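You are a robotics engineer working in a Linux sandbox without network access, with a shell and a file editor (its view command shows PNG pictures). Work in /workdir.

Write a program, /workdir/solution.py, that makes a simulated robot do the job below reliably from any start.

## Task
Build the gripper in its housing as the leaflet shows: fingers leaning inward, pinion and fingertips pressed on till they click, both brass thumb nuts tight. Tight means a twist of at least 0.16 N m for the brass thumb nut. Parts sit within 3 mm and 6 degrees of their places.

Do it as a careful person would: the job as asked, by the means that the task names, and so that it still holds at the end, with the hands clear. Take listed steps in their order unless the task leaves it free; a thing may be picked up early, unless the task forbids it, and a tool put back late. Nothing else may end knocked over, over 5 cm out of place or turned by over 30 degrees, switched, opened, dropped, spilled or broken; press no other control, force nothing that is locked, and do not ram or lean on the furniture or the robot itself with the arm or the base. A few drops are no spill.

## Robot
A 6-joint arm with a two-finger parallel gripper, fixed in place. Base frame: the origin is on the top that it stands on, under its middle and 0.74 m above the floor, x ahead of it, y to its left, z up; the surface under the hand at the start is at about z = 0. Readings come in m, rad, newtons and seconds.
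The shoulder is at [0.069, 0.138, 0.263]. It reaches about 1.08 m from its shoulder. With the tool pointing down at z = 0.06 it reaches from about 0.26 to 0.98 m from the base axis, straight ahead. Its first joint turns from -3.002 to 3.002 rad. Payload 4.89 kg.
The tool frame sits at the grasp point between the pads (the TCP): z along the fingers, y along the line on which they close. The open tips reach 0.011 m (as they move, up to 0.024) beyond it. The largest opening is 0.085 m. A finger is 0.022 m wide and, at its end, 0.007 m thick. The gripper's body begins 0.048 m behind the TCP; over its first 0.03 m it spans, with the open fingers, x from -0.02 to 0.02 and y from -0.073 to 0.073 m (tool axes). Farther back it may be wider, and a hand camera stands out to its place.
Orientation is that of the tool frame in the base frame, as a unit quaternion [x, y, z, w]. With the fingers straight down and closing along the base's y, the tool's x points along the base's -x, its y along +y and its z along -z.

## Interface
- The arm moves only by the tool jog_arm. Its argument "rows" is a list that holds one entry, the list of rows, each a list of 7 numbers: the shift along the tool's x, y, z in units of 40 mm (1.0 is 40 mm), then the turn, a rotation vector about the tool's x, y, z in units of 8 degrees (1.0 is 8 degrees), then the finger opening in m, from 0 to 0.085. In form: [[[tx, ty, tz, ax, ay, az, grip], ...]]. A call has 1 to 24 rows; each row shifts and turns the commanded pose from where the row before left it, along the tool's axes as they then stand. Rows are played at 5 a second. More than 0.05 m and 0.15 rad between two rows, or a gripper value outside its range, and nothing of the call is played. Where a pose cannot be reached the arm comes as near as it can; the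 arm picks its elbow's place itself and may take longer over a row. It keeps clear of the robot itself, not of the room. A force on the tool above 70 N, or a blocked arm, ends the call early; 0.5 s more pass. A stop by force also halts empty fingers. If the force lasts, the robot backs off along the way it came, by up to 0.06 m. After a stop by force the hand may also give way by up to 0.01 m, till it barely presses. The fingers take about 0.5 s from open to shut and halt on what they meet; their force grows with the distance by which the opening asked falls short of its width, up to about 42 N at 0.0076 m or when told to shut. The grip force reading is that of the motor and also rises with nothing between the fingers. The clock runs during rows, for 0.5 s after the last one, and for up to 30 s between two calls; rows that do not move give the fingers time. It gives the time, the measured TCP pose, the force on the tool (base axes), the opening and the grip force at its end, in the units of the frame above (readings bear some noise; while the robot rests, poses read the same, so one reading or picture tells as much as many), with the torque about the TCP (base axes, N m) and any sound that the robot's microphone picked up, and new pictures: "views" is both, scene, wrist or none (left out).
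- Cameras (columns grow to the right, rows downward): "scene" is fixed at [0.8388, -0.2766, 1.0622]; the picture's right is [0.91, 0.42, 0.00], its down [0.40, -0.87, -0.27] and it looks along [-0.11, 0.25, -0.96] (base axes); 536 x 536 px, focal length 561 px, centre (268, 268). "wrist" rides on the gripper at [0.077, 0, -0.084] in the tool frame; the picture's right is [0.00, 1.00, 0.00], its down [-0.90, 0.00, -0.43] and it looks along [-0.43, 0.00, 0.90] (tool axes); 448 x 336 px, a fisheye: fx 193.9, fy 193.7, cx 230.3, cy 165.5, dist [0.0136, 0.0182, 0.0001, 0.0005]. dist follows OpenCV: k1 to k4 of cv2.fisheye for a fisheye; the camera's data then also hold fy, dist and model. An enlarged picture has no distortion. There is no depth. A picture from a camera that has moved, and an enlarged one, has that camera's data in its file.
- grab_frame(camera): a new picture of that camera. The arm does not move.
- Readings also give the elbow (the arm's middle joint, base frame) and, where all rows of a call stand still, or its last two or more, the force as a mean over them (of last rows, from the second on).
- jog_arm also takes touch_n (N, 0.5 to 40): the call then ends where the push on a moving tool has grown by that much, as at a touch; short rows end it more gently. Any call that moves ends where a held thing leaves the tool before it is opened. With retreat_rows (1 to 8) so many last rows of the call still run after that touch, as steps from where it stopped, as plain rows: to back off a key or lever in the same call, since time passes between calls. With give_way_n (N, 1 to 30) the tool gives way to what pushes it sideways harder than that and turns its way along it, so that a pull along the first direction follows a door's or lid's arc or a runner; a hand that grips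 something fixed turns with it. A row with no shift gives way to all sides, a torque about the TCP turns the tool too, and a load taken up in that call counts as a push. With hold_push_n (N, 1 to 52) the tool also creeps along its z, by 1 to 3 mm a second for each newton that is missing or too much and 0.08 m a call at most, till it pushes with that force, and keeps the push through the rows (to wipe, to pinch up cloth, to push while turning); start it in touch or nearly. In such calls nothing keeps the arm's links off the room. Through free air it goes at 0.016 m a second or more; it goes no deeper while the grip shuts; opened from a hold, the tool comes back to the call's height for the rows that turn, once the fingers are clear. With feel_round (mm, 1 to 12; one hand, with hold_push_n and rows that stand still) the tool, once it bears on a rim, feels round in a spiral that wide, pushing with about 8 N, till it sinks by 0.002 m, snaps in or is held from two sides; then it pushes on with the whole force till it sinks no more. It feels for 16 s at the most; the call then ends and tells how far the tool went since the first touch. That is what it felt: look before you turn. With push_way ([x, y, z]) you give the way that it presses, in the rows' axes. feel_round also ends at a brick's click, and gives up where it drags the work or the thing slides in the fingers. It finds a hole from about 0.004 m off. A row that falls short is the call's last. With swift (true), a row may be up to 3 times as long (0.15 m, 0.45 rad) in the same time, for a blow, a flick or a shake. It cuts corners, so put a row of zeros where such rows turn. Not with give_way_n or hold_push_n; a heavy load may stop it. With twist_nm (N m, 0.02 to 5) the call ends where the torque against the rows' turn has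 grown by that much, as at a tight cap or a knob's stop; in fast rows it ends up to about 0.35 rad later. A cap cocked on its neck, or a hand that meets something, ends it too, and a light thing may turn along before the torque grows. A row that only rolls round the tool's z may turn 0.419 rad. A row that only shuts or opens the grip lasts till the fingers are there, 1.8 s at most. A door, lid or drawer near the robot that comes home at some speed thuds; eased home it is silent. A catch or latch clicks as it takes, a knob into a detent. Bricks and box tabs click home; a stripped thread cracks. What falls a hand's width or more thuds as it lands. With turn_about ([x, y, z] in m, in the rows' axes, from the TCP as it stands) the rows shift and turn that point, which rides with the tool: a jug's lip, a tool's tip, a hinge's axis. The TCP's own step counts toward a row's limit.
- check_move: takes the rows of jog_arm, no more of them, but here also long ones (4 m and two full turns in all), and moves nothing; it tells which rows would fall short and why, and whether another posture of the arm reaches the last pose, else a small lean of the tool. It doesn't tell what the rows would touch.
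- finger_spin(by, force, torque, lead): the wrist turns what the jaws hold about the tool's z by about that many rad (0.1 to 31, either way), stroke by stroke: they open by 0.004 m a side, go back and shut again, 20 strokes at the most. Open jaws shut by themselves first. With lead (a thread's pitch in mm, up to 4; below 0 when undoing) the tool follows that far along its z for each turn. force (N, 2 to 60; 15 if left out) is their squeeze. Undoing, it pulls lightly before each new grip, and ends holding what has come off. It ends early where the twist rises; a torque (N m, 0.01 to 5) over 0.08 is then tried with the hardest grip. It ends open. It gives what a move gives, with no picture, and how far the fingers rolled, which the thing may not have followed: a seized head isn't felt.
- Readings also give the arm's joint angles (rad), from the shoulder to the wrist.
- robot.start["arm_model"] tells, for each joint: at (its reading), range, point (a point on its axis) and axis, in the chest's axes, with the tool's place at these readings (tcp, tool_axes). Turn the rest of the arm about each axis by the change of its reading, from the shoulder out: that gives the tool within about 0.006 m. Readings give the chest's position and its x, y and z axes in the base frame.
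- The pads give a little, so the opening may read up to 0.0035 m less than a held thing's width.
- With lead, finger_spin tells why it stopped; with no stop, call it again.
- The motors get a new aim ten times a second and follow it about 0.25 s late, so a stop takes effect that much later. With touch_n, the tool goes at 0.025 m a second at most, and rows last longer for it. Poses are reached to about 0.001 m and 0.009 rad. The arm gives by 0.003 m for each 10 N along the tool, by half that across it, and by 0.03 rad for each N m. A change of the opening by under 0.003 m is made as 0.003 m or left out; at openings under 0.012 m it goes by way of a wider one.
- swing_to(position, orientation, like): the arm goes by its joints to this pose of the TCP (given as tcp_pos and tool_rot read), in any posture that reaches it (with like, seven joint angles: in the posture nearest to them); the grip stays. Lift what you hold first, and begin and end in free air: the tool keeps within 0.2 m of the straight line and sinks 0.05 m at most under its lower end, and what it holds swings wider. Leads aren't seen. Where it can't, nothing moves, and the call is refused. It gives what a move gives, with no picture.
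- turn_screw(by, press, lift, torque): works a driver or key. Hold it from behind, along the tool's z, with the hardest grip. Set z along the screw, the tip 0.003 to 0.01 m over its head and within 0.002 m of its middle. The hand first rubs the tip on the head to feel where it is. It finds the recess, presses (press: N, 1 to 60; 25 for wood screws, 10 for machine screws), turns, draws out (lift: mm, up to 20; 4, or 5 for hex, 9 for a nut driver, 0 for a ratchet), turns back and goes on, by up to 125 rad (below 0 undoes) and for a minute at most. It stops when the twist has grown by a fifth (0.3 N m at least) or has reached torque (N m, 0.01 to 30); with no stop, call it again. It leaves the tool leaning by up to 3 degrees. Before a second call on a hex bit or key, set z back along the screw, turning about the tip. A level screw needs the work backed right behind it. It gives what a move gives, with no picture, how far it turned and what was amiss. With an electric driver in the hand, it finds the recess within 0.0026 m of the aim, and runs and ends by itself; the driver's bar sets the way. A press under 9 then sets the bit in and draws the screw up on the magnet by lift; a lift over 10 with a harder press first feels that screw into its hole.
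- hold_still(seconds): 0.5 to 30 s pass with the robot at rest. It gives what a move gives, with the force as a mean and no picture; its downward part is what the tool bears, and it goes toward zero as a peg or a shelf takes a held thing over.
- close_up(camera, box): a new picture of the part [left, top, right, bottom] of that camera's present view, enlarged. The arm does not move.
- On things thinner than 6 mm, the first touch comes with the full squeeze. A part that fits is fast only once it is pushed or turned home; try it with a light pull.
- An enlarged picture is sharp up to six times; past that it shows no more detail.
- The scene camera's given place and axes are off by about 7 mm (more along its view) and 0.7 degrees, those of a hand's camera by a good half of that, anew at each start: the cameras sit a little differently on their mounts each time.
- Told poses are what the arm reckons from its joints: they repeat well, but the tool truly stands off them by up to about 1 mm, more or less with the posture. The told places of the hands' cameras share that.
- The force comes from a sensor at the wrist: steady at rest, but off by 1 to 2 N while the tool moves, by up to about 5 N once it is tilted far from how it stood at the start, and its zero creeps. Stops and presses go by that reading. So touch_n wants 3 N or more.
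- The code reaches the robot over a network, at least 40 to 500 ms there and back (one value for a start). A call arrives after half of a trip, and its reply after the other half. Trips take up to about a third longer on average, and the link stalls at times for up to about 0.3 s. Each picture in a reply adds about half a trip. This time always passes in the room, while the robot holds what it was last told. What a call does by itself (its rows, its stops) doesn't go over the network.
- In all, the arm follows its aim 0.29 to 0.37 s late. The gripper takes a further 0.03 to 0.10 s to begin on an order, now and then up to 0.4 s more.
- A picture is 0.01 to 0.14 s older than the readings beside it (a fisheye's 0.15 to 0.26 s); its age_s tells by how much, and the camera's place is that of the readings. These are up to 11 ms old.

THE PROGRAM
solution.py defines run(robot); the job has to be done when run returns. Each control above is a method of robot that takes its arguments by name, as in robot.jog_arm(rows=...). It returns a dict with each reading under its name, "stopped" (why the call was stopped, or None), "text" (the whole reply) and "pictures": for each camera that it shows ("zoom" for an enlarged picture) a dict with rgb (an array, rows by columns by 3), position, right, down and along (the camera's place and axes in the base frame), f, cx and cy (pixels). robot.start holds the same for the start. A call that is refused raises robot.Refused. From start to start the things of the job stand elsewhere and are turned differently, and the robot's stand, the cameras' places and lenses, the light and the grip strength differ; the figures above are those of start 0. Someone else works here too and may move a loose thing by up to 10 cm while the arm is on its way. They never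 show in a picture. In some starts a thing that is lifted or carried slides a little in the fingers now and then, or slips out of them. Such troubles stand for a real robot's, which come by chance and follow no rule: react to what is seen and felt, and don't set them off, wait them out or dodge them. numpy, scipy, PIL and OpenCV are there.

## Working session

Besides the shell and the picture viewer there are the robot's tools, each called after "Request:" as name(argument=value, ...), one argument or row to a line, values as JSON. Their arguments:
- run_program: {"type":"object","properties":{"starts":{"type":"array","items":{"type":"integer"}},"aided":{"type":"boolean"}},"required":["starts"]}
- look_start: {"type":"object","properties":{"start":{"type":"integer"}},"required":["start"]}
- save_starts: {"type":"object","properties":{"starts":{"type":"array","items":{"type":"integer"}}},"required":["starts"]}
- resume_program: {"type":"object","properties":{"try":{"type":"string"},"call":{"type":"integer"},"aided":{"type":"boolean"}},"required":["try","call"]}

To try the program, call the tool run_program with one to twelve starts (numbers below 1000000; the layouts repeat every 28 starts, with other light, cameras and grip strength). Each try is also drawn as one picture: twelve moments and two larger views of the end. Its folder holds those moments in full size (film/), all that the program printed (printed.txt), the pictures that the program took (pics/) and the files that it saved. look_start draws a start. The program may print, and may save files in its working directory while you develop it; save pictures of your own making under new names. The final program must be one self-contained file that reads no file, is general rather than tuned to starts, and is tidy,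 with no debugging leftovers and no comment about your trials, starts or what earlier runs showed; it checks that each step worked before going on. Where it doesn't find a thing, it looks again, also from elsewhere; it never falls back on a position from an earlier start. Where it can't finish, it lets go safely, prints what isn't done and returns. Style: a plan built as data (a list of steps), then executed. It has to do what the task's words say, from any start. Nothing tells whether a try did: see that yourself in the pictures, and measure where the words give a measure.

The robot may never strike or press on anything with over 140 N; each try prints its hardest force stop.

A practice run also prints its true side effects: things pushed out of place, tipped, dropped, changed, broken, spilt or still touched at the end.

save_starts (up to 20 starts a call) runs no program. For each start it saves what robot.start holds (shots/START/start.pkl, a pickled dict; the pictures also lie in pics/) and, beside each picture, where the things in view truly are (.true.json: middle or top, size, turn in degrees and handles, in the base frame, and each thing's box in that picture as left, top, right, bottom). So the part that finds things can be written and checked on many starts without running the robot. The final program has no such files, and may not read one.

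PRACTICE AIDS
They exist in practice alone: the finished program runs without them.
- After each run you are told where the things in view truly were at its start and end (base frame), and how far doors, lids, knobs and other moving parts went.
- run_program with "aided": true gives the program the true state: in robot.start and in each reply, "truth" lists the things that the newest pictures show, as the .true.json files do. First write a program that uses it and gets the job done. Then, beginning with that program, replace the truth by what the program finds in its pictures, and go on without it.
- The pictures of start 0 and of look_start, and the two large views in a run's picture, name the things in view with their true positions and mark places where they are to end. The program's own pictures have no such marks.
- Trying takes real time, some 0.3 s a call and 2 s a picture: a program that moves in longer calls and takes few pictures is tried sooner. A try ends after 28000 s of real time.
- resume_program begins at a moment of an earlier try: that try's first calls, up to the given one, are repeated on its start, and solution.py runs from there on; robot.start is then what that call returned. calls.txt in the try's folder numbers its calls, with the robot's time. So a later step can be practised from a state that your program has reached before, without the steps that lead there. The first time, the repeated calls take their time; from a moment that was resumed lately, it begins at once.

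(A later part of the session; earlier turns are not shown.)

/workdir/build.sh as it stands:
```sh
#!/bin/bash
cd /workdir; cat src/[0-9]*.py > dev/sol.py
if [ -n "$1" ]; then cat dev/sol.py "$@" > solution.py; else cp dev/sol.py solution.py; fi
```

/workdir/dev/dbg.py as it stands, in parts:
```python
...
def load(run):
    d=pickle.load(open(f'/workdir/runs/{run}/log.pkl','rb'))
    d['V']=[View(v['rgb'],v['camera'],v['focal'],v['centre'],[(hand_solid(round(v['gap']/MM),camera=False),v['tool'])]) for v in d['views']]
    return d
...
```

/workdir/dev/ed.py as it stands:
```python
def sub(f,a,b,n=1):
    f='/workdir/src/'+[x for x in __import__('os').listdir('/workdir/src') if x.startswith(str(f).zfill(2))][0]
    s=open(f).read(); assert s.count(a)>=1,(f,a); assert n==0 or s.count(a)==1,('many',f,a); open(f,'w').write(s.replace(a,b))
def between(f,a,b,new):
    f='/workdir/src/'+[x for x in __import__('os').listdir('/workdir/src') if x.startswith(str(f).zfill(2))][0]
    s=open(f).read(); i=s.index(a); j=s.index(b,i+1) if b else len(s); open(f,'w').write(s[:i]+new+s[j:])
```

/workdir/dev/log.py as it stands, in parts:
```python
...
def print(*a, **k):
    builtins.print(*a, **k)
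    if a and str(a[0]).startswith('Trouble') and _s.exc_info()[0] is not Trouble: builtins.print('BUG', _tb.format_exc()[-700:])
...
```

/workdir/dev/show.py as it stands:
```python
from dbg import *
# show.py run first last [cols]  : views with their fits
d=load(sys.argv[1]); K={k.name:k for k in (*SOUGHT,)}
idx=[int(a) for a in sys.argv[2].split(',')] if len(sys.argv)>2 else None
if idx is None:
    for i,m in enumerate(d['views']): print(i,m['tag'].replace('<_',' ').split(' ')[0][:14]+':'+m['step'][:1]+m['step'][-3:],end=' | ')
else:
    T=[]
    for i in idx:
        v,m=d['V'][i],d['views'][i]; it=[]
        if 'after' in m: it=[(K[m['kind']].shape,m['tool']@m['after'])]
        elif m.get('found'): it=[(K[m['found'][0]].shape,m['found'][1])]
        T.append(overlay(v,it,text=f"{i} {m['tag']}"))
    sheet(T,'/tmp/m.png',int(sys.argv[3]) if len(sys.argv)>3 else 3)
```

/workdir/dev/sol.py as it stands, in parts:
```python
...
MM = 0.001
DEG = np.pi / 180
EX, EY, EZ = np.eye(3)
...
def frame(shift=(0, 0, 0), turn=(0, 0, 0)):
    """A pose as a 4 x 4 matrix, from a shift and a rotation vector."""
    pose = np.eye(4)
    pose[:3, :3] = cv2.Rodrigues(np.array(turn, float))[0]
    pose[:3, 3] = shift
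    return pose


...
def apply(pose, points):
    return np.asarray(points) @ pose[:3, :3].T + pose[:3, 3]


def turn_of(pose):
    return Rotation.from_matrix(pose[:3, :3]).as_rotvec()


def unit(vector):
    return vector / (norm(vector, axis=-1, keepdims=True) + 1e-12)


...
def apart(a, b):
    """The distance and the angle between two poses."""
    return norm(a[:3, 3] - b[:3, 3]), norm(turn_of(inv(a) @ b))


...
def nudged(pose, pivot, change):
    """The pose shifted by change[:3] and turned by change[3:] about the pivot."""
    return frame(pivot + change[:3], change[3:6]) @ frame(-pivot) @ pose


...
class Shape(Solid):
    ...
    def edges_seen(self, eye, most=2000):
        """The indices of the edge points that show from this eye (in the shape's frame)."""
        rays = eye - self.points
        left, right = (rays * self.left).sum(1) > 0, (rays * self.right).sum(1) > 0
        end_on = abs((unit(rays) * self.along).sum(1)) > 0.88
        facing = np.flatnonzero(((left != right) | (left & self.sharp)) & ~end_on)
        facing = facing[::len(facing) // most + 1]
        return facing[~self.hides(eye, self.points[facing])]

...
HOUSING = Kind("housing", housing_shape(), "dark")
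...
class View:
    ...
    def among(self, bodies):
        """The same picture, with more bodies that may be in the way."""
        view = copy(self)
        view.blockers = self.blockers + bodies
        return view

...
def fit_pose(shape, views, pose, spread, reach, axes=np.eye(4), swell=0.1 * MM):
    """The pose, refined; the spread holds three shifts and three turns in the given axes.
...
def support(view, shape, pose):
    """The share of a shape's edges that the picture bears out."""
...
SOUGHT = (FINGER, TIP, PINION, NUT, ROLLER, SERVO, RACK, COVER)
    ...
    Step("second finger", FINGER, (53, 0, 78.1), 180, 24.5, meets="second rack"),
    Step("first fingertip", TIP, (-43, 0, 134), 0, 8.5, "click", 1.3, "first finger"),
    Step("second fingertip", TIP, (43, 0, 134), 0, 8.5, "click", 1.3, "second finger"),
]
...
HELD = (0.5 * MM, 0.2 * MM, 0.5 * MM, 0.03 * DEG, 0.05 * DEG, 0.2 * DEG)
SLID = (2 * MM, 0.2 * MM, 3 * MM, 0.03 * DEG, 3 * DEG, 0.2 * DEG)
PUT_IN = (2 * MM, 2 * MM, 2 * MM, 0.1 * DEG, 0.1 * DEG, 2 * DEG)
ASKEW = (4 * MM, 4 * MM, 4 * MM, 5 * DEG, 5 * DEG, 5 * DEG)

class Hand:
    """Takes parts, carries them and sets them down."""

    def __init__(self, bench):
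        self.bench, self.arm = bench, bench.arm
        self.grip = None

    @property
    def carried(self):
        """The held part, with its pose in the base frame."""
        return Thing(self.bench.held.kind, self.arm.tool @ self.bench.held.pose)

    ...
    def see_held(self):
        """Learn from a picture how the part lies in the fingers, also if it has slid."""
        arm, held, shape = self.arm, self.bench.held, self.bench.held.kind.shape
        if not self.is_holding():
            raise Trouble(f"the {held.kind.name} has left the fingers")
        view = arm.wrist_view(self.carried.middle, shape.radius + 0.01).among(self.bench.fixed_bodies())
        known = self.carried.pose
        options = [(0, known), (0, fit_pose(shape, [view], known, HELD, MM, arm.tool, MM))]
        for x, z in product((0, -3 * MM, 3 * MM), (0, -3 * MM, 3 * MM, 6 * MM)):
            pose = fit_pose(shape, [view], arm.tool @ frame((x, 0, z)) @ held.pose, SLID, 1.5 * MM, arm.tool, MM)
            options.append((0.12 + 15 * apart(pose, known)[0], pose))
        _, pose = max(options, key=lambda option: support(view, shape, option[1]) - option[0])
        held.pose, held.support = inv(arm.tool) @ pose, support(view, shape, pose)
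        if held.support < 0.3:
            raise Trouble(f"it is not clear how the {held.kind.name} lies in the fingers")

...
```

```bash
cd /workdir/dev && python - <<'E'
from ed import *
between(10,'        rays = eye - self.points\n','        facing = facing[::','''        rays = unit(eye - self.points)
        left, right = (rays * self.left).sum(1), (rays * self.right).sum(1)
        end_on = abs((rays * self.along).sum(1)) > 0.88
        facing = np.flatnonzero(((left * right < 0) | (self.sharp & (np.maximum(left, right) > 0.15))) & ~end_on)
''')
sub(80,'''SLID = (2 * MM, 0.2 * MM, 3 * MM, 0.03 * DEG, 3 * DEG, 0.2 * DEG)
''','''SLID = (0.5 * MM, 0.2 * MM, 3 * MM, 0.03 * DEG, 3 * DEG, 0.2 * DEG)
''')
sub(80,'''class Hand:
''','''def pose_in_hand(view, shape, known, tool):
    """The pose of a held part: the known one, unless the picture speaks clearly for a slide, likeliest downward."""
    options = [(1, known), (1, fit_pose(shape, [view], known, HELD, MM, tool, MM))]
    downward = tool @ frame(turn=np.arctan2(-tool[2, 0], -tool[2, 2]) * EY)
    for x, z in product((0, -2.5 * MM, 2.5 * MM), np.arange(-2.5, 11, 2.5) * MM):
        pose = fit_pose(shape, [view], frame(downward[:3, :3] @ (x, 0, z)) @ known, SLID, 1.5 * MM, downward, MM)
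        options.append(((0.55 if x else 0.65) - 6 * apart(pose, known)[0], pose))
    return max(options, key=lambda option: option[0] * support(view, shape, option[1]))[1]


class Hand:
''')
between(80,'        known = self.carried.pose\n','        held.pose, held.support','''        pose = pose_in_hand(view, shape, self.carried.pose, arm.tool)
''')
sub(75,'0, 8.5, "click", 1.3, "first finger"','0, 8.5, "click", 3.2, "first finger"')
sub(75,'0, 8.5, "click", 1.3, "second finger"','0, 8.5, "click", 3.2, "second finger"')
E
cd .. && ./build.sh dev/log.py && cd dev && cat > t24.py <<'E'
from dbg import *
K={k.name:k for k in SOUGHT}
for run in sys.argv[1:]:
    d=load(run)
    for i,m in enumerate(d['views']):
        if 'before' not in m or not d['views'][i-1]['tag'].startswith('take'): continue
        v=d['V'][i].among([(HOUSING.shape,d['H'])]); sh=K[m['kind']].shape; tool=m['tool']
        down=tool[:3,:3].T@-EZ; out=[]; t0=time.time()
        for dx,dz,rot in ((0,0,0),(0,2,0),(0,4,0),(0,7,0),(0,3,6),(3,0,0)):
            hold=nudged(m['before'],np.array([0,0,0.018]),np.r_[-down*dz*MM+dx*MM*EX,0,rot*DEG,0])
            p=inv(tool)@pose_in_hand(v,sh,tool@hold,tool)
            out.append('%4.1f %4.1f %2.0f'%(*((apply(p,sh.middle)-apply(m['before'],sh.middle))[[0,2]]/MM),turn_of(p@inv(m['before']))[1]/DEG))
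        print(run[:3],'%3d'%i,m['kind'][-4:],' | '.join(out),'%.1fs'%((time.time()-t0)/6))
E
timeout 570 python t24.py 029_start30 027_start21
```

```text
029  25 ervo -1.0 -0.7  0 | -2.6  1.3 -1 | -2.4  1.0 -1 | -2.6  1.3 -1 | -1.9  0.6  1 |  3.2  0.1 -0 0.4s
029  31 ervo -0.0  1.1 -1 | -0.1  1.1 -1 | -0.1  1.1 -1 | -0.1  1.1 -1 |  0.6  0.5  1 |  1.6 -0.9  0 0.5s
029  44 nion -0.1 -0.0  0 |  0.9 -1.4  0 | -0.0 -0.1  0 |  0.1 -0.2  0 |  0.2 -0.3  0 |  0.5 -0.9  0 0.8s
029  56 rack -0.1 -0.3  0 |  0.5 -1.4 -0 |  0.1 -0.6  0 |  0.0 -0.5  0 |  0.1 -0.7  1 |  0.2 -0.9  0 0.9s
029  68 rack  0.0  0.0  0 |  0.5 -1.1  0 | -0.1 -0.1 -1 | -0.0 -0.1 -1 | -0.5 -2.1  6 |  0.2 -0.4 -1 0.9s
029  80 late -0.5 -0.2  0 | -0.0 -2.0 -0 |  0.5 -3.7 -0 | -0.2 -0.7  0 |  1.2 -2.5  6 |  2.6 -0.2 -0 0.9s
029  94  nut  0.1  0.1  0 |  1.0 -1.3  0 | -0.0  0.3  0 |  0.2  0.0  0 |  0.4 -0.3  1 |  0.5 -0.4  0 0.5s
029 106  nut  0.1  0.1  0 |  1.0 -1.3  0 |  0.2  0.0  0 | -0.1  0.4  0 |  0.2  0.0  1 |  0.6 -0.6  0 0.5s
029 119 nger -0.5 -0.3  0 |  0.4 -1.7 -0 | -0.1 -0.9 -0 | -0.1 -1.0 -0 | -1.4  1.0  1 |  0.4 -1.7 -0 0.5s
029 131 nger  0.4  0.3  0 |  0.3  0.4  0 |  0.3  0.5  0 |  0.3  0.4  0 |  0.9 -0.5  0 |  0.4  0.3  0 0.6s
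029 137 nger  0.2  0.1  0 |  0.1  0.2  1 | -0.0  0.4  1 |  0.1  0.2  1 | -1.2  2.1  2 |  0.6 -0.5  1 0.4s
029 149 rtip -0.7 -0.5 -0 | -1.7  0.9 -1 | -1.8  1.1 -1 | -1.7  0.9 -1 | -1.8  2.5  5 | -1.0 -0.0 -1 0.5s
029 155 rtip -0.3 -0.2 -0 |  0.4 -1.7  0 |  0.0 -4.0  0 | -0.0 -0.7 -1 |  0.3 -3.0  6 |  2.9 -4.6 -6 0.5s
029 171 rtip  0.0  0.0 -0 |  0.0  0.1 -0 | -0.0  0.1 -0 |  0.0  0.1 -0 |  0.3 -0.3 -0 |  3.0  0.0 -0 0.6s
029 177 rtip -0.3 -0.2 -0 | -0.9 -0.9  4 | -0.4 -0.4  3 | -0.9 -0.9  4 | -0.5 -1.4  6 |  1.0 -2.0 -0 0.3s
029 183 rtip -0.0  0.0  0 | -0.0  0.4  2 | -0.0  0.4  2 |  0.3 -6.7 -0 |  0.3  0.0  2 |  0.6 -0.4  2 0.5s
027   3 ervo -0.0 -0.0  0 |  0.9 -1.3  0 |  0.0 -0.1  1 | -0.1  0.1  1 |  0.7 -1.0  1 |  0.5 -0.7  1 0.5s
027   4 ervo  0.0  0.0  0 |  0.4 -1.7 -0 | -0.0  0.1  0 | -0.0  0.1  0 |  0.8 -0.6  3 |  0.5 -0.6  0 0.9s
027  17 nion -0.1 -0.1 -0 |  0.9 -1.3 -0 |  0.0 -0.2 -0 | -0.0 -0.1 -0 |  0.1 -0.3 -0 |  0.5 -0.7 -0 1.1s
027  18 nion -0.0 -0.0 -0 | -0.0  0.0 -0 |  0.0 -0.1 -0 | -0.0  0.0 -0 |  0.1 -0.2 -0 |  0.5 -0.6 -0 1.3s
027  30 rack -0.2 -0.1 -0 |  0.5 -1.1 -0 | -0.0 -0.4 -1 | -0.0 -0.4 -1 |  0.2 -0.7 -1 |  0.3 -0.8 -1 0.9s
027  31 rack -0.0  0.0 -0 |  0.6 -0.9 -0 |  0.2 -0.1 -2 |  0.2 -0.1 -2 |  0.2 -0.2 -2 |  0.4 -0.4 -2 1.3s
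027  42 rack  0.2 -0.2 -0 |  0.8 -1.0  0 |  0.4 -0.3 -0 |  0.3 -0.2 -0 | -0.0 -1.9  6 |  0.6 -0.6 -0 1.1s
027  43 rack  0.0  0.0 -0 |  0.6 -0.9  0 | -0.0 -0.0 -0 | -0.0  0.0 -0 | -0.3 -1.9  6 |  0.2 -0.3 -0 1.2s
027  56 late -0.1 -0.1 -0 | -0.1 -0.1 -0 | -0.1 -0.1 -0 | -0.1 -0.1 -0 |  0.7  1.8  9 |  3.2  0.2 -0 0.9s
027  57 late -0.0 -0.0 -0 | -0.0 -0.1 -0 | -0.0 -0.0 -0 | -0.0 -0.1 -0 |  0.5 -0.8  0 |  0.4 -0.6 -0 1.0s
027  71  nut  0.6  0.5  0 |  0.2  1.0  1 |  0.3  1.0  1 |  0.2  1.0  0 |  0.6  0.6  1 |  2.5 -1.9  1 0.6s
027  77  nut  0.1  0.1 -0 |  1.1 -1.1 -0 |  0.1  0.2 -0 |  0.1  0.1 -0 |  0.2  0.0  1 |  0.5 -0.4 -0 0.5s
027  78  nut  0.0 -0.0 -0 |  0.9 -1.3 -0 |  0.0 -0.1  0 |  0.1 -0.1  0 |  0.2 -0.2  1 |  0.6 -0.8  0 0.6s
027  89  nut -0.3 -0.2  0 |  0.7 -1.5 -0 |  0.0 -0.7 -0 |  0.0 -0.7  0 |  0.3 -0.9  1 |  0.5 -1.2  0 0.5s
027  90  nut -0.0  0.0  0 |  0.9 -1.2 -0 | -0.0 -0.0 -0 | -0.0 -0.0 -0 |  0.1 -0.0  1 |  0.6 -0.7  0 0.5s
027 104 nger  0.2  0.1  0 | -0.0 -2.0 -0 | -0.1 -4.0 -0 | -0.0 -7.0 -0 | -1.3  1.9  2 |  0.5 -0.4  0 0.6s
027 105 nger  0.0  0.0  0 | -0.0 -2.0  0 | -0.0 -4.0  0 | -0.0 -7.0  0 | -1.3  4.5  6 |  0.4  1.8 -1 0.6s
027 116 nger -0.0  0.0 -0 |  0.5 -1.6 -0 |  0.0 -3.9  0 | -0.1  0.0  1 | -1.4  1.8  2 |  0.3 -0.6  1 0.6s
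027 117 nger  0.1  0.1  0 |  0.0 -2.0  0 |  0.0  0.1  1 |  0.1  0.1  1 | -1.3  2.0  2 |  0.4 -0.4  1 0.7s
027 131 rtip  0.2  0.2 -0 | -1.6  2.5 -0 | -1.6  2.5 -0 | -1.6  2.5 -0 |  0.3 -0.1  4 |  0.4  0.4 -2 0.5s
027 137 rtip -0.1 -0.1  0 |  0.4  0.4  2 |  0.4  0.4  2 |  0.4  0.4  2 |  2.4 -1.9  6 |  3.0 -0.0 -0 0.4s
027 143 rtip  0.3  0.3  0 | -0.0 -2.0 -0 | -0.0  1.0  2 |  0.0  1.0  2 |  0.7 -2.7  6 |  0.5  0.4  2 0.6s
027 144 rtip -0.0  0.0  0 | -0.4 -2.3  0 | -0.0  0.4  2 | -0.0  0.4  2 |  0.6 -2.9  6 |  0.5 -0.2  2 0.5s
027 153 rtip  0.2  0.2  0 |  0.0  0.8  2 | -0.0  0.8  2 |  0.0  0.8  2 |  0.2  0.5  2 |  2.9 -0.1 -0 0.5s
027 154 rtip  0.0 -0.0  0 | -0.0  0.3  2 |  0.1  0.2  2 | -0.0  0.3  2 |  0.3 -0.0  2 |  0.5 -0.3  2 0.6s
```

Request:
run_program(
  starts=[28,39,45,51],
)

```text
start 28: the program ran to its end; ended at 1176 s after 527 calls; force stops 0; side effects: gr nut0 on the floor; picture: runs/030_start28/film.png
truly, at the start (base frame, m): servo middle [0.835, 0.108, 0.022], turned -110.0 degrees; toothed rack middle [0.985, -0.258, 0.016], turned 47.0 degrees; gripper finger middle [0.546, -0.072, 0.032], turned 69.0 degrees; toothed rack middle [0.895, -0.07, 0.016], turned -162.0 degrees; gripper finger middle [0.476, -0.251, 0.032], turned -125.0 degrees; cover plate middle [1.051, -0.001, 0.009], turned -42.0 degrees; pinion middle [0.79, -0.133, 0.005], turned -107.0 degrees; fingertip middle [0.582, 0.061, 0.008], turned 58.0 degrees; fingertip middle [0.859, 0.034, 0.008], turned 134.0 degrees; brass thumb nut middle [0.913, -0.172, 0.007], turned 144.0 degrees; brass thumb nut middle [1.061, -0.103, 0.007], turned 143.0 degrees
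truly, at the end (base frame, m): toothed rack middle [0.741, -0.03, 0.086], turned 0.0 degrees; gripper finger middle [0.476, -0.251, 0.032], turned -125.0 degrees; cover plate middle [0.76, -0.02, 0.089], turned 0.0 degrees; fingertip middle [0.582, 0.061, 0.008], turned 58.0 degrees; brass thumb nut middle [0.76, 0.026, 0.091], turned 137.0 degrees; roller middle [1.165, -0.11, 0.008], turned 0.0 degrees; roller middle [1.21, -0.11, 0.008], turned 0.0 degrees; roller middle [1.188, -0.065, 0.008], turned 0.0 degrees; roller middle [1.233, -0.065, 0.008], turned 0.0 degrees; lobed disc middle [1.2, 0.03, 0.01], turned 12.0 degrees
   SLID [ 0.75 -0.06 -0.07  0.    3.6  -0.16] q 0.80 gap 12.2 pic 70
Trouble: the arm stopped on its way: stopped in row 5: the held thing left the tool; the commanded pose is now the measured one.
Trouble: the thumb nut is not where it was.
Trouble: the thumb nut is not where it was.
Trouble: the thumb nut did not come up.
Trouble: no thumb nut is to be seen.
Trouble: no thumb nut is to be seen.
Not done: second thumb nut, first finger, second finger, first fingertip, second fingertip
 done 6

start 39: the program ran to its end; ended at 448 s after 210 calls; force stops 0; side effects: none; picture: runs/030_start39/film.png
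truly, at the start (base frame, m): servo middle [0.492, -0.311, 0.022], turned 112.0 degrees; toothed rack middle [0.438, -0.595, 0.016], turned 52.0 degrees; gripper finger middle [0.53, -0.273, 0.032], turned 69.0 degrees; toothed rack middle [0.895, -0.655, 0.016], turned -5.0 degrees; gripper finger middle [0.444, -0.266, 0.032], turned 17.0 degrees; cover plate middle [0.567, -0.688, 0.009], turned 34.0 degrees; pinion middle [0.607, -0.348, 0.005], turned -17.0 degrees; fingertip middle [0.532, -0.559, 0.008], turned -178.0 degrees; fingertip middle [0.283, -0.587, 0.008], turned 144.0 degrees; brass thumb nut middle [0.644, -0.599, 0.007], turned 115.0 degrees; brass thumb nut middle [0.513, -0.774, 0.007], turned -152.0 degrees
truly, at the end (base frame, m): servo middle [0.602, -0.488, 0.054], turned -45.0 degrees; toothed rack middle [0.573, -0.475, 0.086], turned -45.0 degrees; gripper finger middle [0.53, -0.273, 0.032], turned 69.0 degrees; toothed rack middle [0.455, -0.521, 0.008], turned -96.0 degrees; gripper finger middle [0.444, -0.266, 0.032], turned 17.0 degrees; cover plate middle [0.567, -0.688, 0.009], turned 34.0 degrees; pinion middle [0.595, -0.481, 0.075], turned -85.0 degrees; fingertip middle [0.532, -0.559, 0.008], turned -178.0 degrees; fingertip middle [0.283, -0.587, 0.008], turned 144.0 degrees; brass thumb nut middle [0.644, -0.599, 0.007], turned 115.0 degrees; brass thumb nut middle [0.513, -0.774, 0.007], turned -152.0 degrees; leaflet middle [0.74, -0.261, 0.133], turned -46.0 degrees
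   SLID [ 0.13  0.06  1.3   0.    0.41 -0.06] q 0.80 gap 40.1 pic 26
   SLID [ 0.78  0.47  0.41  0.01 -0.01 -0.08] q 0.82 gap 39.1 pic 38
   SLID [ 0.67  0.36 -0.25 -0.   -0.   -0.01] q 0.73 gap 12.0 pic 54
Trouble: the rack is not where it was.
   SLID [ 0.15  0.12  0.86  0.03 -1.63  0.03] q 0.61 gap 10.1 pic 75
Trouble: the arm stopped on its way: stopped in row 15: the held thing left the tool; the commanded pose is now the measured one.
Trouble: the hand cannot get at the rack.
Trouble: the hand cannot get at the rack.
Trouble: the hand cannot get at the rack.
Trouble: the hand cannot get at the rack.
Not done: second rack, cover plate, first thumb nut, second thumb nut, first finger, second finger, first fingertip, second fingertip
 done 3

start 45: the program ran to its end; ended at 1106 s after 432 calls; force stops 0; side effects: none; picture: runs/030_start45/film.png
truly, at the start (base frame, m): servo middle [0.521, 0.216, 0.022], turned -93.0 degrees; toothed rack middle [0.631, 0.459, 0.016], turned -123.0 degrees; gripper finger middle [0.776, 0.456, 0.032], turned -48.0 degrees; toothed rack middle [0.53, 0.398, 0.016], turned 119.0 degrees; gripper finger middle [0.728, 0.297, 0.032], turned -130.0 degrees; cover plate middle [0.452, 0.111, 0.009], turned -42.0 degrees; pinion middle [0.674, 0.224, 0.005], turned -20.0 degrees; fingertip middle [0.938, 0.362, 0.008], turned 66.0 degrees; fingertip middle [0.811, 0.42, 0.008], turned -6.0 degrees; brass thumb nut middle [0.609, 0.201, 0.007], turned -129.0 degrees; brass thumb nut middle [0.549, 0.28, 0.007], turned 71.0 degrees
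truly, at the end (base frame, m): toothed rack middle [0.644, 0.303, 0.086], turned 45.0 degrees; gripper finger middle [0.687, 0.36, 0.11], turned -135.0 degrees; toothed rack middle [0.658, 0.346, 0.086], turned -135.0 degrees; gripper finger middle [0.615, 0.289, 0.11], turned 45.0 degrees; cover plate middle [0.65, 0.325, 0.088], turned 45.0 degrees; fingertip middle [0.683, 0.356, 0.146], turned -135.0 degrees; fingertip middle [0.62, 0.294, 0.145], turned -134.0 degrees; brass thumb nut middle [0.683, 0.293, 0.091], turned -179.0 degrees; brass thumb nut middle [0.618, 0.358, 0.091], turned 38.0 degrees; leaflet middle [0.784, 0.088, 0.133], turned -135.0 degrees
 done 11

start 51: the program ran to its end; ended at 1012 s after 364 calls; force stops 0; side effects: none; picture: runs/030_start51/film.png
truly, at the start (base frame, m): servo middle [0.58, -0.267, 0.022], turned 171.0 degrees; toothed rack middle [0.894, -0.258, 0.016], turned 148.0 degrees; gripper finger middle [0.52, -0.213, 0.032], turned -58.0 degrees; toothed rack middle [1.008, -0.419, 0.016], turned -128.0 degrees; gripper finger middle [0.672, -0.252, 0.032], turned 14.0 degrees; cover plate middle [0.86, -0.123, 0.009], turned 159.0 degrees; pinion middle [0.715, -0.049, 0.005], turned -155.0 degrees; fingertip middle [0.606, -0.133, 0.008], turned 13.0 degrees; fingertip middle [0.45, -0.142, 0.008], turned -68.0 degrees; brass thumb nut middle [0.665, -0.307, 0.007], turned -75.0 degrees; brass thumb nut middle [0.959, 0.007, 0.007], turned -47.0 degrees
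truly, at the end (base frame, m): servo middle [0.72, -0.17, 0.054], turned 0.0 degrees; toothed rack middle [0.691, -0.18, 0.086], turned 0.0 degrees; gripper finger middle [0.661, -0.17, 0.11], turned 0.0 degrees; toothed rack middle [0.73, -0.159, 0.086], turned -180.0 degrees; gripper finger middle [0.583, -0.251, 0.01], turned -117.0 degrees; cover plate middle [0.71, -0.17, 0.089], turned -180.0 degrees; fingertip middle [0.606, -0.133, 0.008], turned 13.0 degrees; fingertip middle [0.45, -0.142, 0.008], turned -68.0 degrees; brass thumb nut middle [0.71, -0.216, 0.091], turned -62.0 degrees; brass thumb nut middle [0.71, -0.124, 0.091], turned -91.0 degrees; leaflet middle [0.627, 0.096, 0.133], turned 0.0 degrees
Trouble: the rack is not where it was.
Trouble: the rack is not where it was.
   SLID [ 0.05 -0.42 -0.68  0.   -0.   -0.01] q 0.88 gap 12.0 pic 58
Trouble: the finger did not come up.
Trouble: the hand cannot get at the finger.
Trouble: the finger is not where it was.
Trouble: the hand cannot get at the finger.
Trouble: the hand cannot get at the finger.
Trouble: the hand cannot get at the finger.
Not done: second finger, first fingertip, second fingertip
 done 8
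BUG NoneType: None
```

```bash
cd /workdir && sed -n '/== second thumb/,$p' runs/030_start28/full.txt | cut -c1-200; echo; grep -n "SLID\|took" runs/030_start28/full.txt | cut -c1-120
```

```text
== second thumb nut call 265 t 659.5 cpu 119
   inspect thumb nut q 0.78 -> 0.86 [ 912. -172.    6.] up 1.00 pic 119
   took w22 tilt 0 [ 0.22 -0.1   0.31 -0.   -0.   -0.  ] q 0.61 gap 20.9 pic 121
   #275 jog_arm {} | stopped in row 5: the held thing left the tool | {} z 138.4 F [0.6, 0.7, -0.4] gap 14.1
Trouble: the arm stopped on its way: stopped in row 5: the held thing left the tool; the commanded pose is now the measured one.
   inspect thumb nut q 0.00 -> None pic 123
   inspect thumb nut q 0.86 -> 0.69 [ 854. -326.    6.] up 1.00 pic 138
Trouble: the thumb nut is not where it was.
   inspect thumb nut q 0.42 -> 0.59 [ 853. -324.    6.] up 1.00 pic 141
Trouble: the thumb nut is not where it was.
   inspect thumb nut q 0.63 -> 0.63 [ 853. -324.    6.] up 1.00 pic 144
   #332 jog_arm {} | stopped in row 3: the held thing left the tool | {} z 77.5 F [0.0, 0.4, -1.5] gap 13.3
Trouble: the thumb nut did not come up.
   #333 jog_arm {} | None | {'mean force': [0.07, 0.37, -1.68], 'heard': 'thud, thud'} z 77.5 F [0.0, 0.4, -2.1] gap 13.3
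   inspect thumb nut q 0.00 -> None pic 147
Trouble: no thumb nut is to be seen.
Trouble: no thumb nut is to be seen.
Not done: second thumb nut, first finger, second finger, first fingertip, second fingertip

5:   took w40 tilt 0 [-0.45 -0.23  0.46  0.    0.   -0.09] q 0.71 gap 39.9 pic 25
13:   took w39 tilt 0 [ 0.16 -0.18 -0.01 -0.    0.   -0.12] q 0.85 gap 39.1 pic 38
28:   took w12 tilt 0 [-0.05 -0.05 -0.19  0.   -0.   -0.18] q 0.66 gap 12.2 pic 51
36:   took w12 tilt 15 [-0.89 -0.08 -0.69  0.    0.   -0.14] q 0.89 gap 12.2 pic 64
39:   SLID [ 0.75 -0.06 -0.07  0.    3.6  -0.16] q 0.80 gap 12.2 pic 70
40:   took w12 tilt 0 [ 1.19 -0.06 -0.1   0.    3.6  -0.16] q 0.80 gap 12.2 pic 70
48:   took w16 tilt 25 [ 0.38 -0.11 -0.57  0.    0.01 -0.24] q 0.72 gap 16.0 pic 84
51:   took w16 tilt 0 [-0.44 -0.13 -0.3   0.   -0.   -0.09] q 0.74 gap 16.0 pic 90
59:   took w22 tilt 25 [ 0.57 -0.09 -0.43  0.    0.   -0.01] q 0.74 gap 22.0 pic 103
62:   took w22 tilt 0 [-0.54 -0.11 -0.14 -0.    0.   -0.  ] q 0.71 gap 22.4 pic 109
74:   took w22 tilt 0 [ 0.22 -0.1   0.31 -0.   -0.   -0.  ] q 0.61 gap 20.9 pic 121
```

View /workdir/runs/030_start28/film.png

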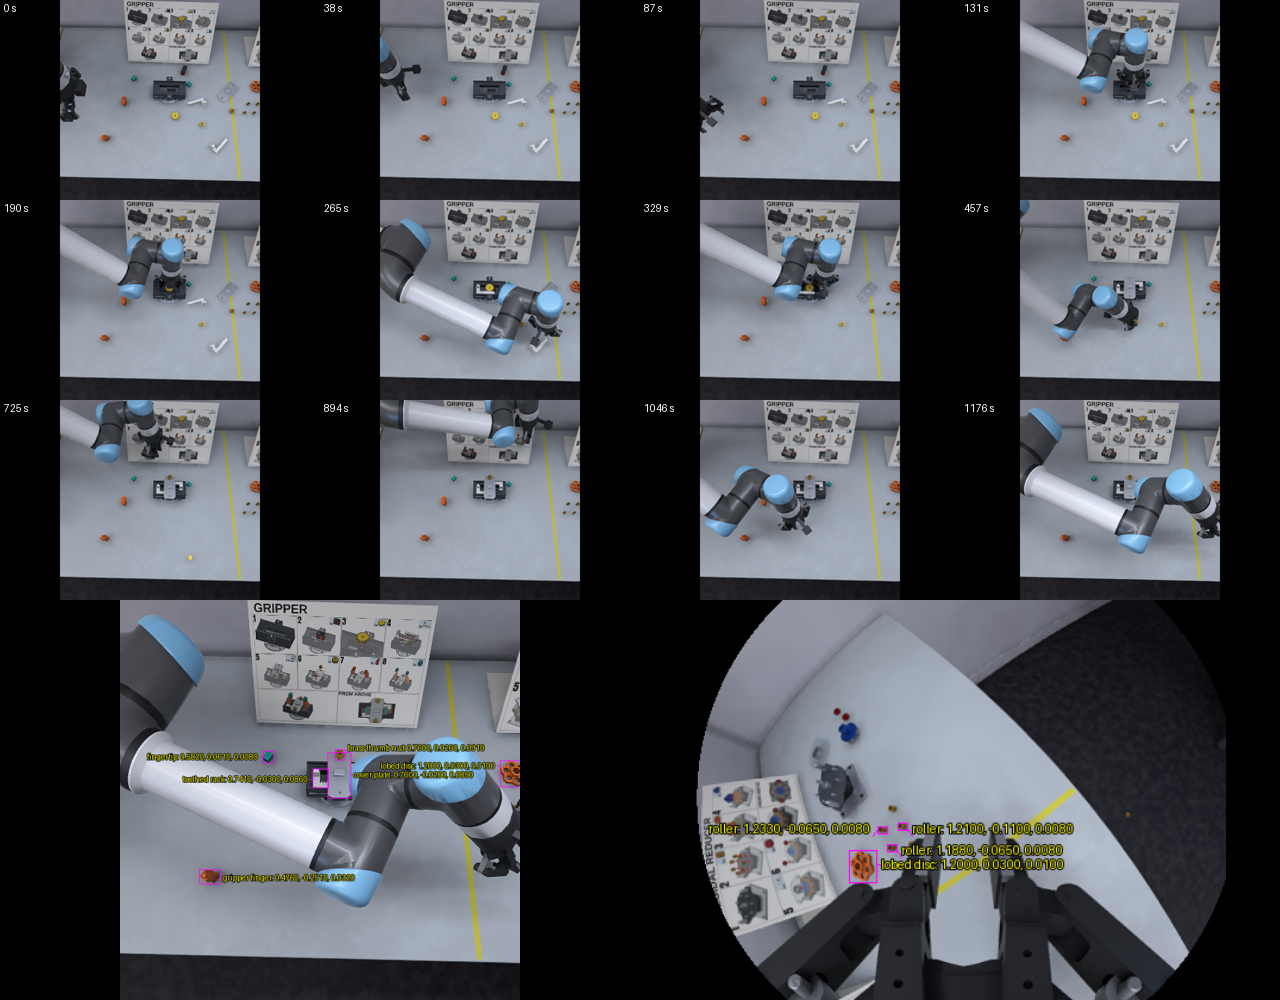

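```bash
cd /workdir/dev && python show.py 030_start28 109,119,120,121,138,139,141,144,145 3; sed -n '270,277p;328,334p' ../runs/030_start28/calls.txt | cut -c1-400
```

```text
270 670.5 s close_up
271 673.7 s jog_arm
272 676.0 s jog_arm
273 677.5 s jog_arm
274 677.6 s close_up
275 680.0 s jog_arm
276 681.2 s jog_arm
277 682.9 s jog_arm
328 791.4 s jog_arm
329 791.5 s close_up
330 794.8 s jog_arm
331 797.1 s jog_arm
332 798.7 s jog_arm
333 799.9 s jog_arm
334 801.6 s jog_arm
```

View /tmp/m.png

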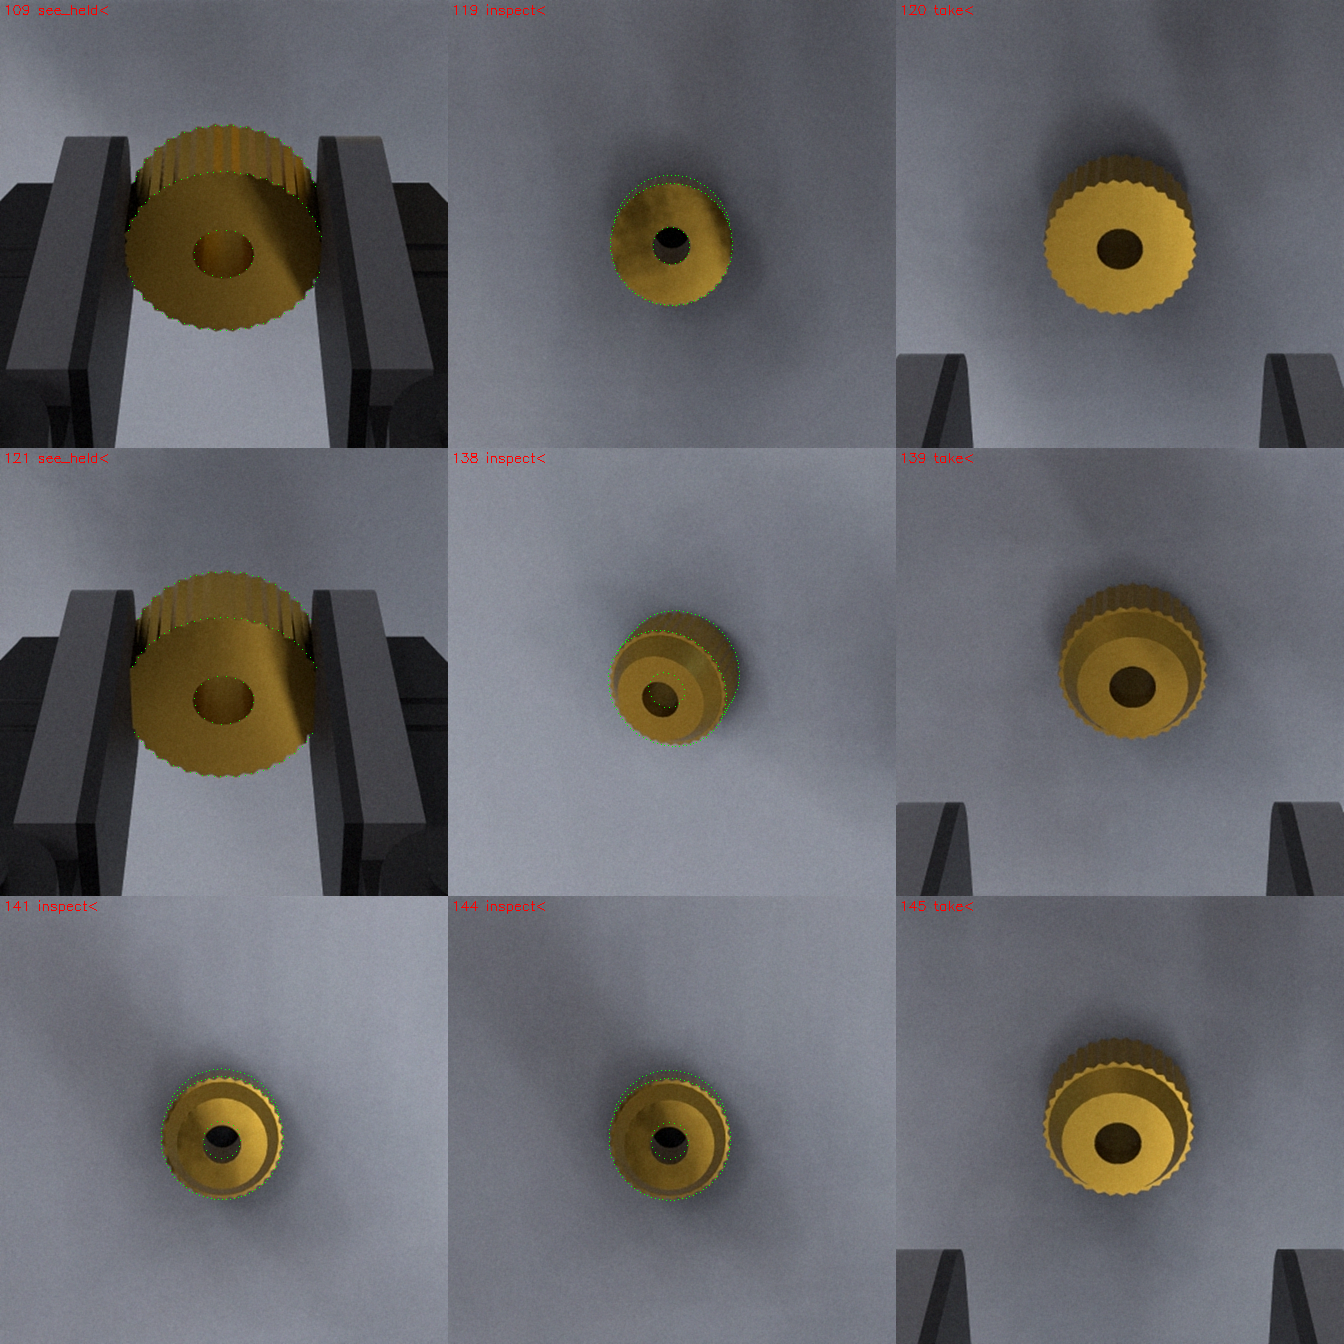

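```bash
cd /workdir && sed -n '/== second rack/,$p' runs/030_start39/full.txt | cut -c1-200; echo; sed -n '/== first rack/,/== second rack/p' runs/030_start51/full.txt | cut -c1-200;  sed -n '/== second finger/,$p' runs/030_start51/full.txt | cut -c1-200; cd dev; python show.py 030_start39; echo;  python show.py 030_start51 | tail -c 1100
```

```text
== second rack call 142 t 273.0 cpu 70
   inspect rack q 0.73 -> 0.79 [ 897. -655.   16.] up 1.00 pic 66
Trouble: the rack is not where it was.
   inspect rack q 0.00 -> None pic 69
   inspect rack q 0.40 -> 0.81 [ 967. -593.   16.] up 1.00 pic 71
   took w10 tilt 45 [-1.01  0.14  0.88  0.    0.    0.05] q 0.30 gap 10.1 pic 73
   SLID [ 0.15  0.12  0.86  0.03 -1.63  0.03] q 0.61 gap 10.1 pic 75
   #170 jog_arm {'touch_n': 3} | stopped in row 6: the force on the tool changed by as much as was asked | {} z 39.1 F [-3.6, 0.9, 0.6] gap 10.1
   inspect rack q 0.80 -> 0.81 [ 404. -503.   16.] up 1.00 pic 77
   took w12 tilt 0 [-0.27  0.27 -0.2   0.   -0.01 -0.11] q 0.85 gap 12.0 pic 79
   #182 jog_arm {} | stopped in row 15: the held thing left the tool | {'heard': 'thud'} z 154.1 F [-1.1, 0.2, 0.4] gap 4.1
Trouble: the arm stopped on its way: stopped in row 15: the held thing left the tool; the commanded pose is now the measured one.
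   inspect rack q 0.06 -> 0.72 [ 456. -521.    7.] up -0.75 pic 81
Trouble: the hand cannot get at the rack.
   inspect rack q 0.72 -> 0.71 [ 456. -522.    7.] up -0.75 pic 83
Trouble: the hand cannot get at the rack.
   inspect rack q 0.72 -> 0.71 [ 456. -521.    7.] up -0.75 pic 85
Trouble: the hand cannot get at the rack.
   inspect rack q 0.73 -> 0.72 [ 456. -521.    7.] up -0.75 pic 87
Trouble: the hand cannot get at the rack.
Not done: second rack, cover plate, first thumb nut, second thumb nut, first finger, second finger, first fingertip, second fingertip

== first rack call 107 t 216.9 cpu 58
   inspect rack q 0.77 -> 0.80 [1008. -418.   17.] up 1.00 pic 50
Trouble: the rack is not where it was.
   inspect rack q 0.82 -> 0.85 [ 894. -257.   17.] up 1.00 pic 53
Trouble: the rack is not where it was.
   inspect rack q 0.68 -> 0.69 [ 894. -257.   17.] up 1.00 pic 56
   SLID [ 0.05 -0.42 -0.68  0.   -0.   -0.01] q 0.88 gap 12.0 pic 58
   took w12 tilt 0 [-0.   -0.42 -0.77  0.   -0.   -0.01] q 0.88 gap 12.0 pic 58
   lined [ 0.16 -0.36 13.52 -0.02  0.29  0.19] seen [ 0.37 -0.04 -0.56] pic 63
   #144 jog_arm {'touch_n': 4} | stopped in row 8: the force on the tool changed by as much as was asked | {} z 107.7 F [-3.2, 0.0, -0.1] gap 12.0
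   entered [ 0.13 -0.8   0.68  0.   -0.13  0.16]
   measured [-0.02  0.5   0.41  0.   -0.11  0.  ] q 0.93 pic 67
The first rack is in.
== second rack call 152 t 307.7 cpu 79
== second finger call 311 t 867.8 cpu 142
   inspect finger q 0.82 -> 0.84 [ 672. -252.   33.] up 1.00 pic 146
   #325 jog_arm {} | stopped in row 3: the held thing left the tool | {} z 134.0 F [-4.3, -1.6, 2.4] gap 2.0
Trouble: the finger did not come up.
   inspect finger q 0.00 -> None pic 149
   inspect finger q 0.93 -> 0.80 [ 583. -251.   11.] up 0.00 pic 151
Trouble: the hand cannot get at the finger.
   inspect finger q 0.92 -> 0.76 [ 598. -255.   33.] up 1.00 pic 153
Trouble: the finger is not where it was.
   inspect finger q 0.65 -> 0.74 [ 583. -251.   11.] up 0.00 pic 156
Trouble: the hand cannot get at the finger.
   inspect finger q 0.73 -> 0.74 [ 583. -251.   11.] up 0.00 pic 158
Trouble: the hand cannot get at the finger.
   inspect finger q 0.75 -> 0.75 [ 583. -251.   11.] up 0.00 pic 160
Trouble: the hand cannot get at the finger.
Not done: second finger, first fingertip, second fingertip
0 calibrate<: | 1 calibrate<: | 2 calibrate<: | 3 calibrate<: | 4 calibrate<: | 5 calibrate<: | 6 calibrate<: | 7 survey<get_to_: | 8 survey<get_to_: | 9 survey<get_to_: | 10 survey<get_to_: | 11 survey<get_to_: | 12 survey<get_to_: | 13 survey<get_to_: | 14 survey<get_to_: | 15 survey<get_to_: | 16 survey<get_to_: | 17 survey<get_to_: | 18 survey<get_to_: | 19 survey<get_to_: | 20 survey<get_to_: | 21 survey<get_to_: | 22 inspect<:srvo | 23 inspect<:srvo | 24 take<:srvo | 25 see_held<:srvo | 26 see_held<:srvo | 27 housing_view<l:srvo | 28 see_held<:srvo | 29 housing_view<l:srvo | 30 see_held<:srvo | 31 housing_view<m:srvo | 32 measure<:srvo | 33 housing_view<m:srvo | 34 measure<:srvo | 35 inspect<:pion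 | 36 inspect<:pion | 37 take<:pion | 38 see_held<:pion | 39 see_held<:pion | 40 housing_view<l:pion | 41 see_held<:pion | 42 housing_view<l:pion | 43 housing_view<m:pion | 44 measure<:pion | 45 housing_view<m:pion | 46 measure<:pion | 47 housing_view<m:pion | 48 measure<:pion | 49 housing_view<m:pion | 50 measure<:pion | 51 inspect<:fack | 52 inspect<:fack | 53 take<:fack | 54 see_held<:fack | 55 see_held<:fack | 56 housing_view<l:fack | 57 see_held<:fack | 58 housing_view<l:fack | 59 see_held<:fack | 60 see_held<:fack | 61 housing_view<m:fack | 62 measure<:fack | 63 housing_view<m:fack | 64 measure<:fack | 65 inspect<:sack | 66 inspect<:sack | 67 take<:sack | 68 inspect<:sack | 69 inspect<:sack | 70 inspect<:sack | 71 inspect<:sack | 72 take<:sack | 73 see_held<:sack | 74 set_down<fetch:sack | 75 see_held<:sack | 76 inspect<:sack | 77 inspect<:sack | 78 take<:sack | 79 see_held<:sack | 80 inspect<:sack | 81 inspect<:sack | 82 inspect<:sack | 83 inspect<:sack | 84 inspect<:sack | 85 inspect<:sack | 86 inspect<:sack | 87 inspect<:sack | 
using_view<m:fnut | 110 measure<:fnut | 111 housing_view<m:fnut | 112 measure<:fnut | 113 inspect<:snut | 114 inspect<:snut | 115 take<:snut | 116 see_held<:snut | 117 see_held<:snut | 118 housing_view<l:snut | 119 see_held<:snut | 120 housing_view<l:snut | 121 housing_view<m:snut | 122 measure<:snut | 123 housing_view<m:snut | 124 measure<:snut | 125 inspect<:fger | 126 inspect<:fger | 127 inspect<:fger | 128 inspect<:fger | 129 take<:fger | 130 see_held<:fger | 131 see_held<:fger | 132 housing_view<l:fger | 133 see_held<:fger | 134 housing_view<l:fger | 135 see_held<:fger | 136 see_held<:fger | 137 see_held<:fger | 138 housing_view<m:fger | 139 measure<:fger | 140 housing_view<m:fger | 141 measure<:fger | 142 survey<find:sger | 143 survey<find:sger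 | 144 survey<find:sger | 145 inspect<:sger | 146 inspect<:sger | 147 take<:sger | 148 inspect<:sger | 149 inspect<:sger | 150 inspect<:sger | 151 inspect<:sger | 152 inspect<:sger | 153 inspect<:sger | 154 take<:sger | 155 inspect<:sger | 156 inspect<:sger | 157 inspect<:sger | 158 inspect<:sger | 159 inspect<:sger | 160 inspect<:sger | 
```

```bash
cd /workdir/dev && python show.py 030_start39 66,67,71,72,73,75,79,80,81 3; cp /tmp/m.png /tmp/m1.png; python show.py 030_start51 50,51,53,54,146,147,151,153,156 3
```

```text
(no output)
```

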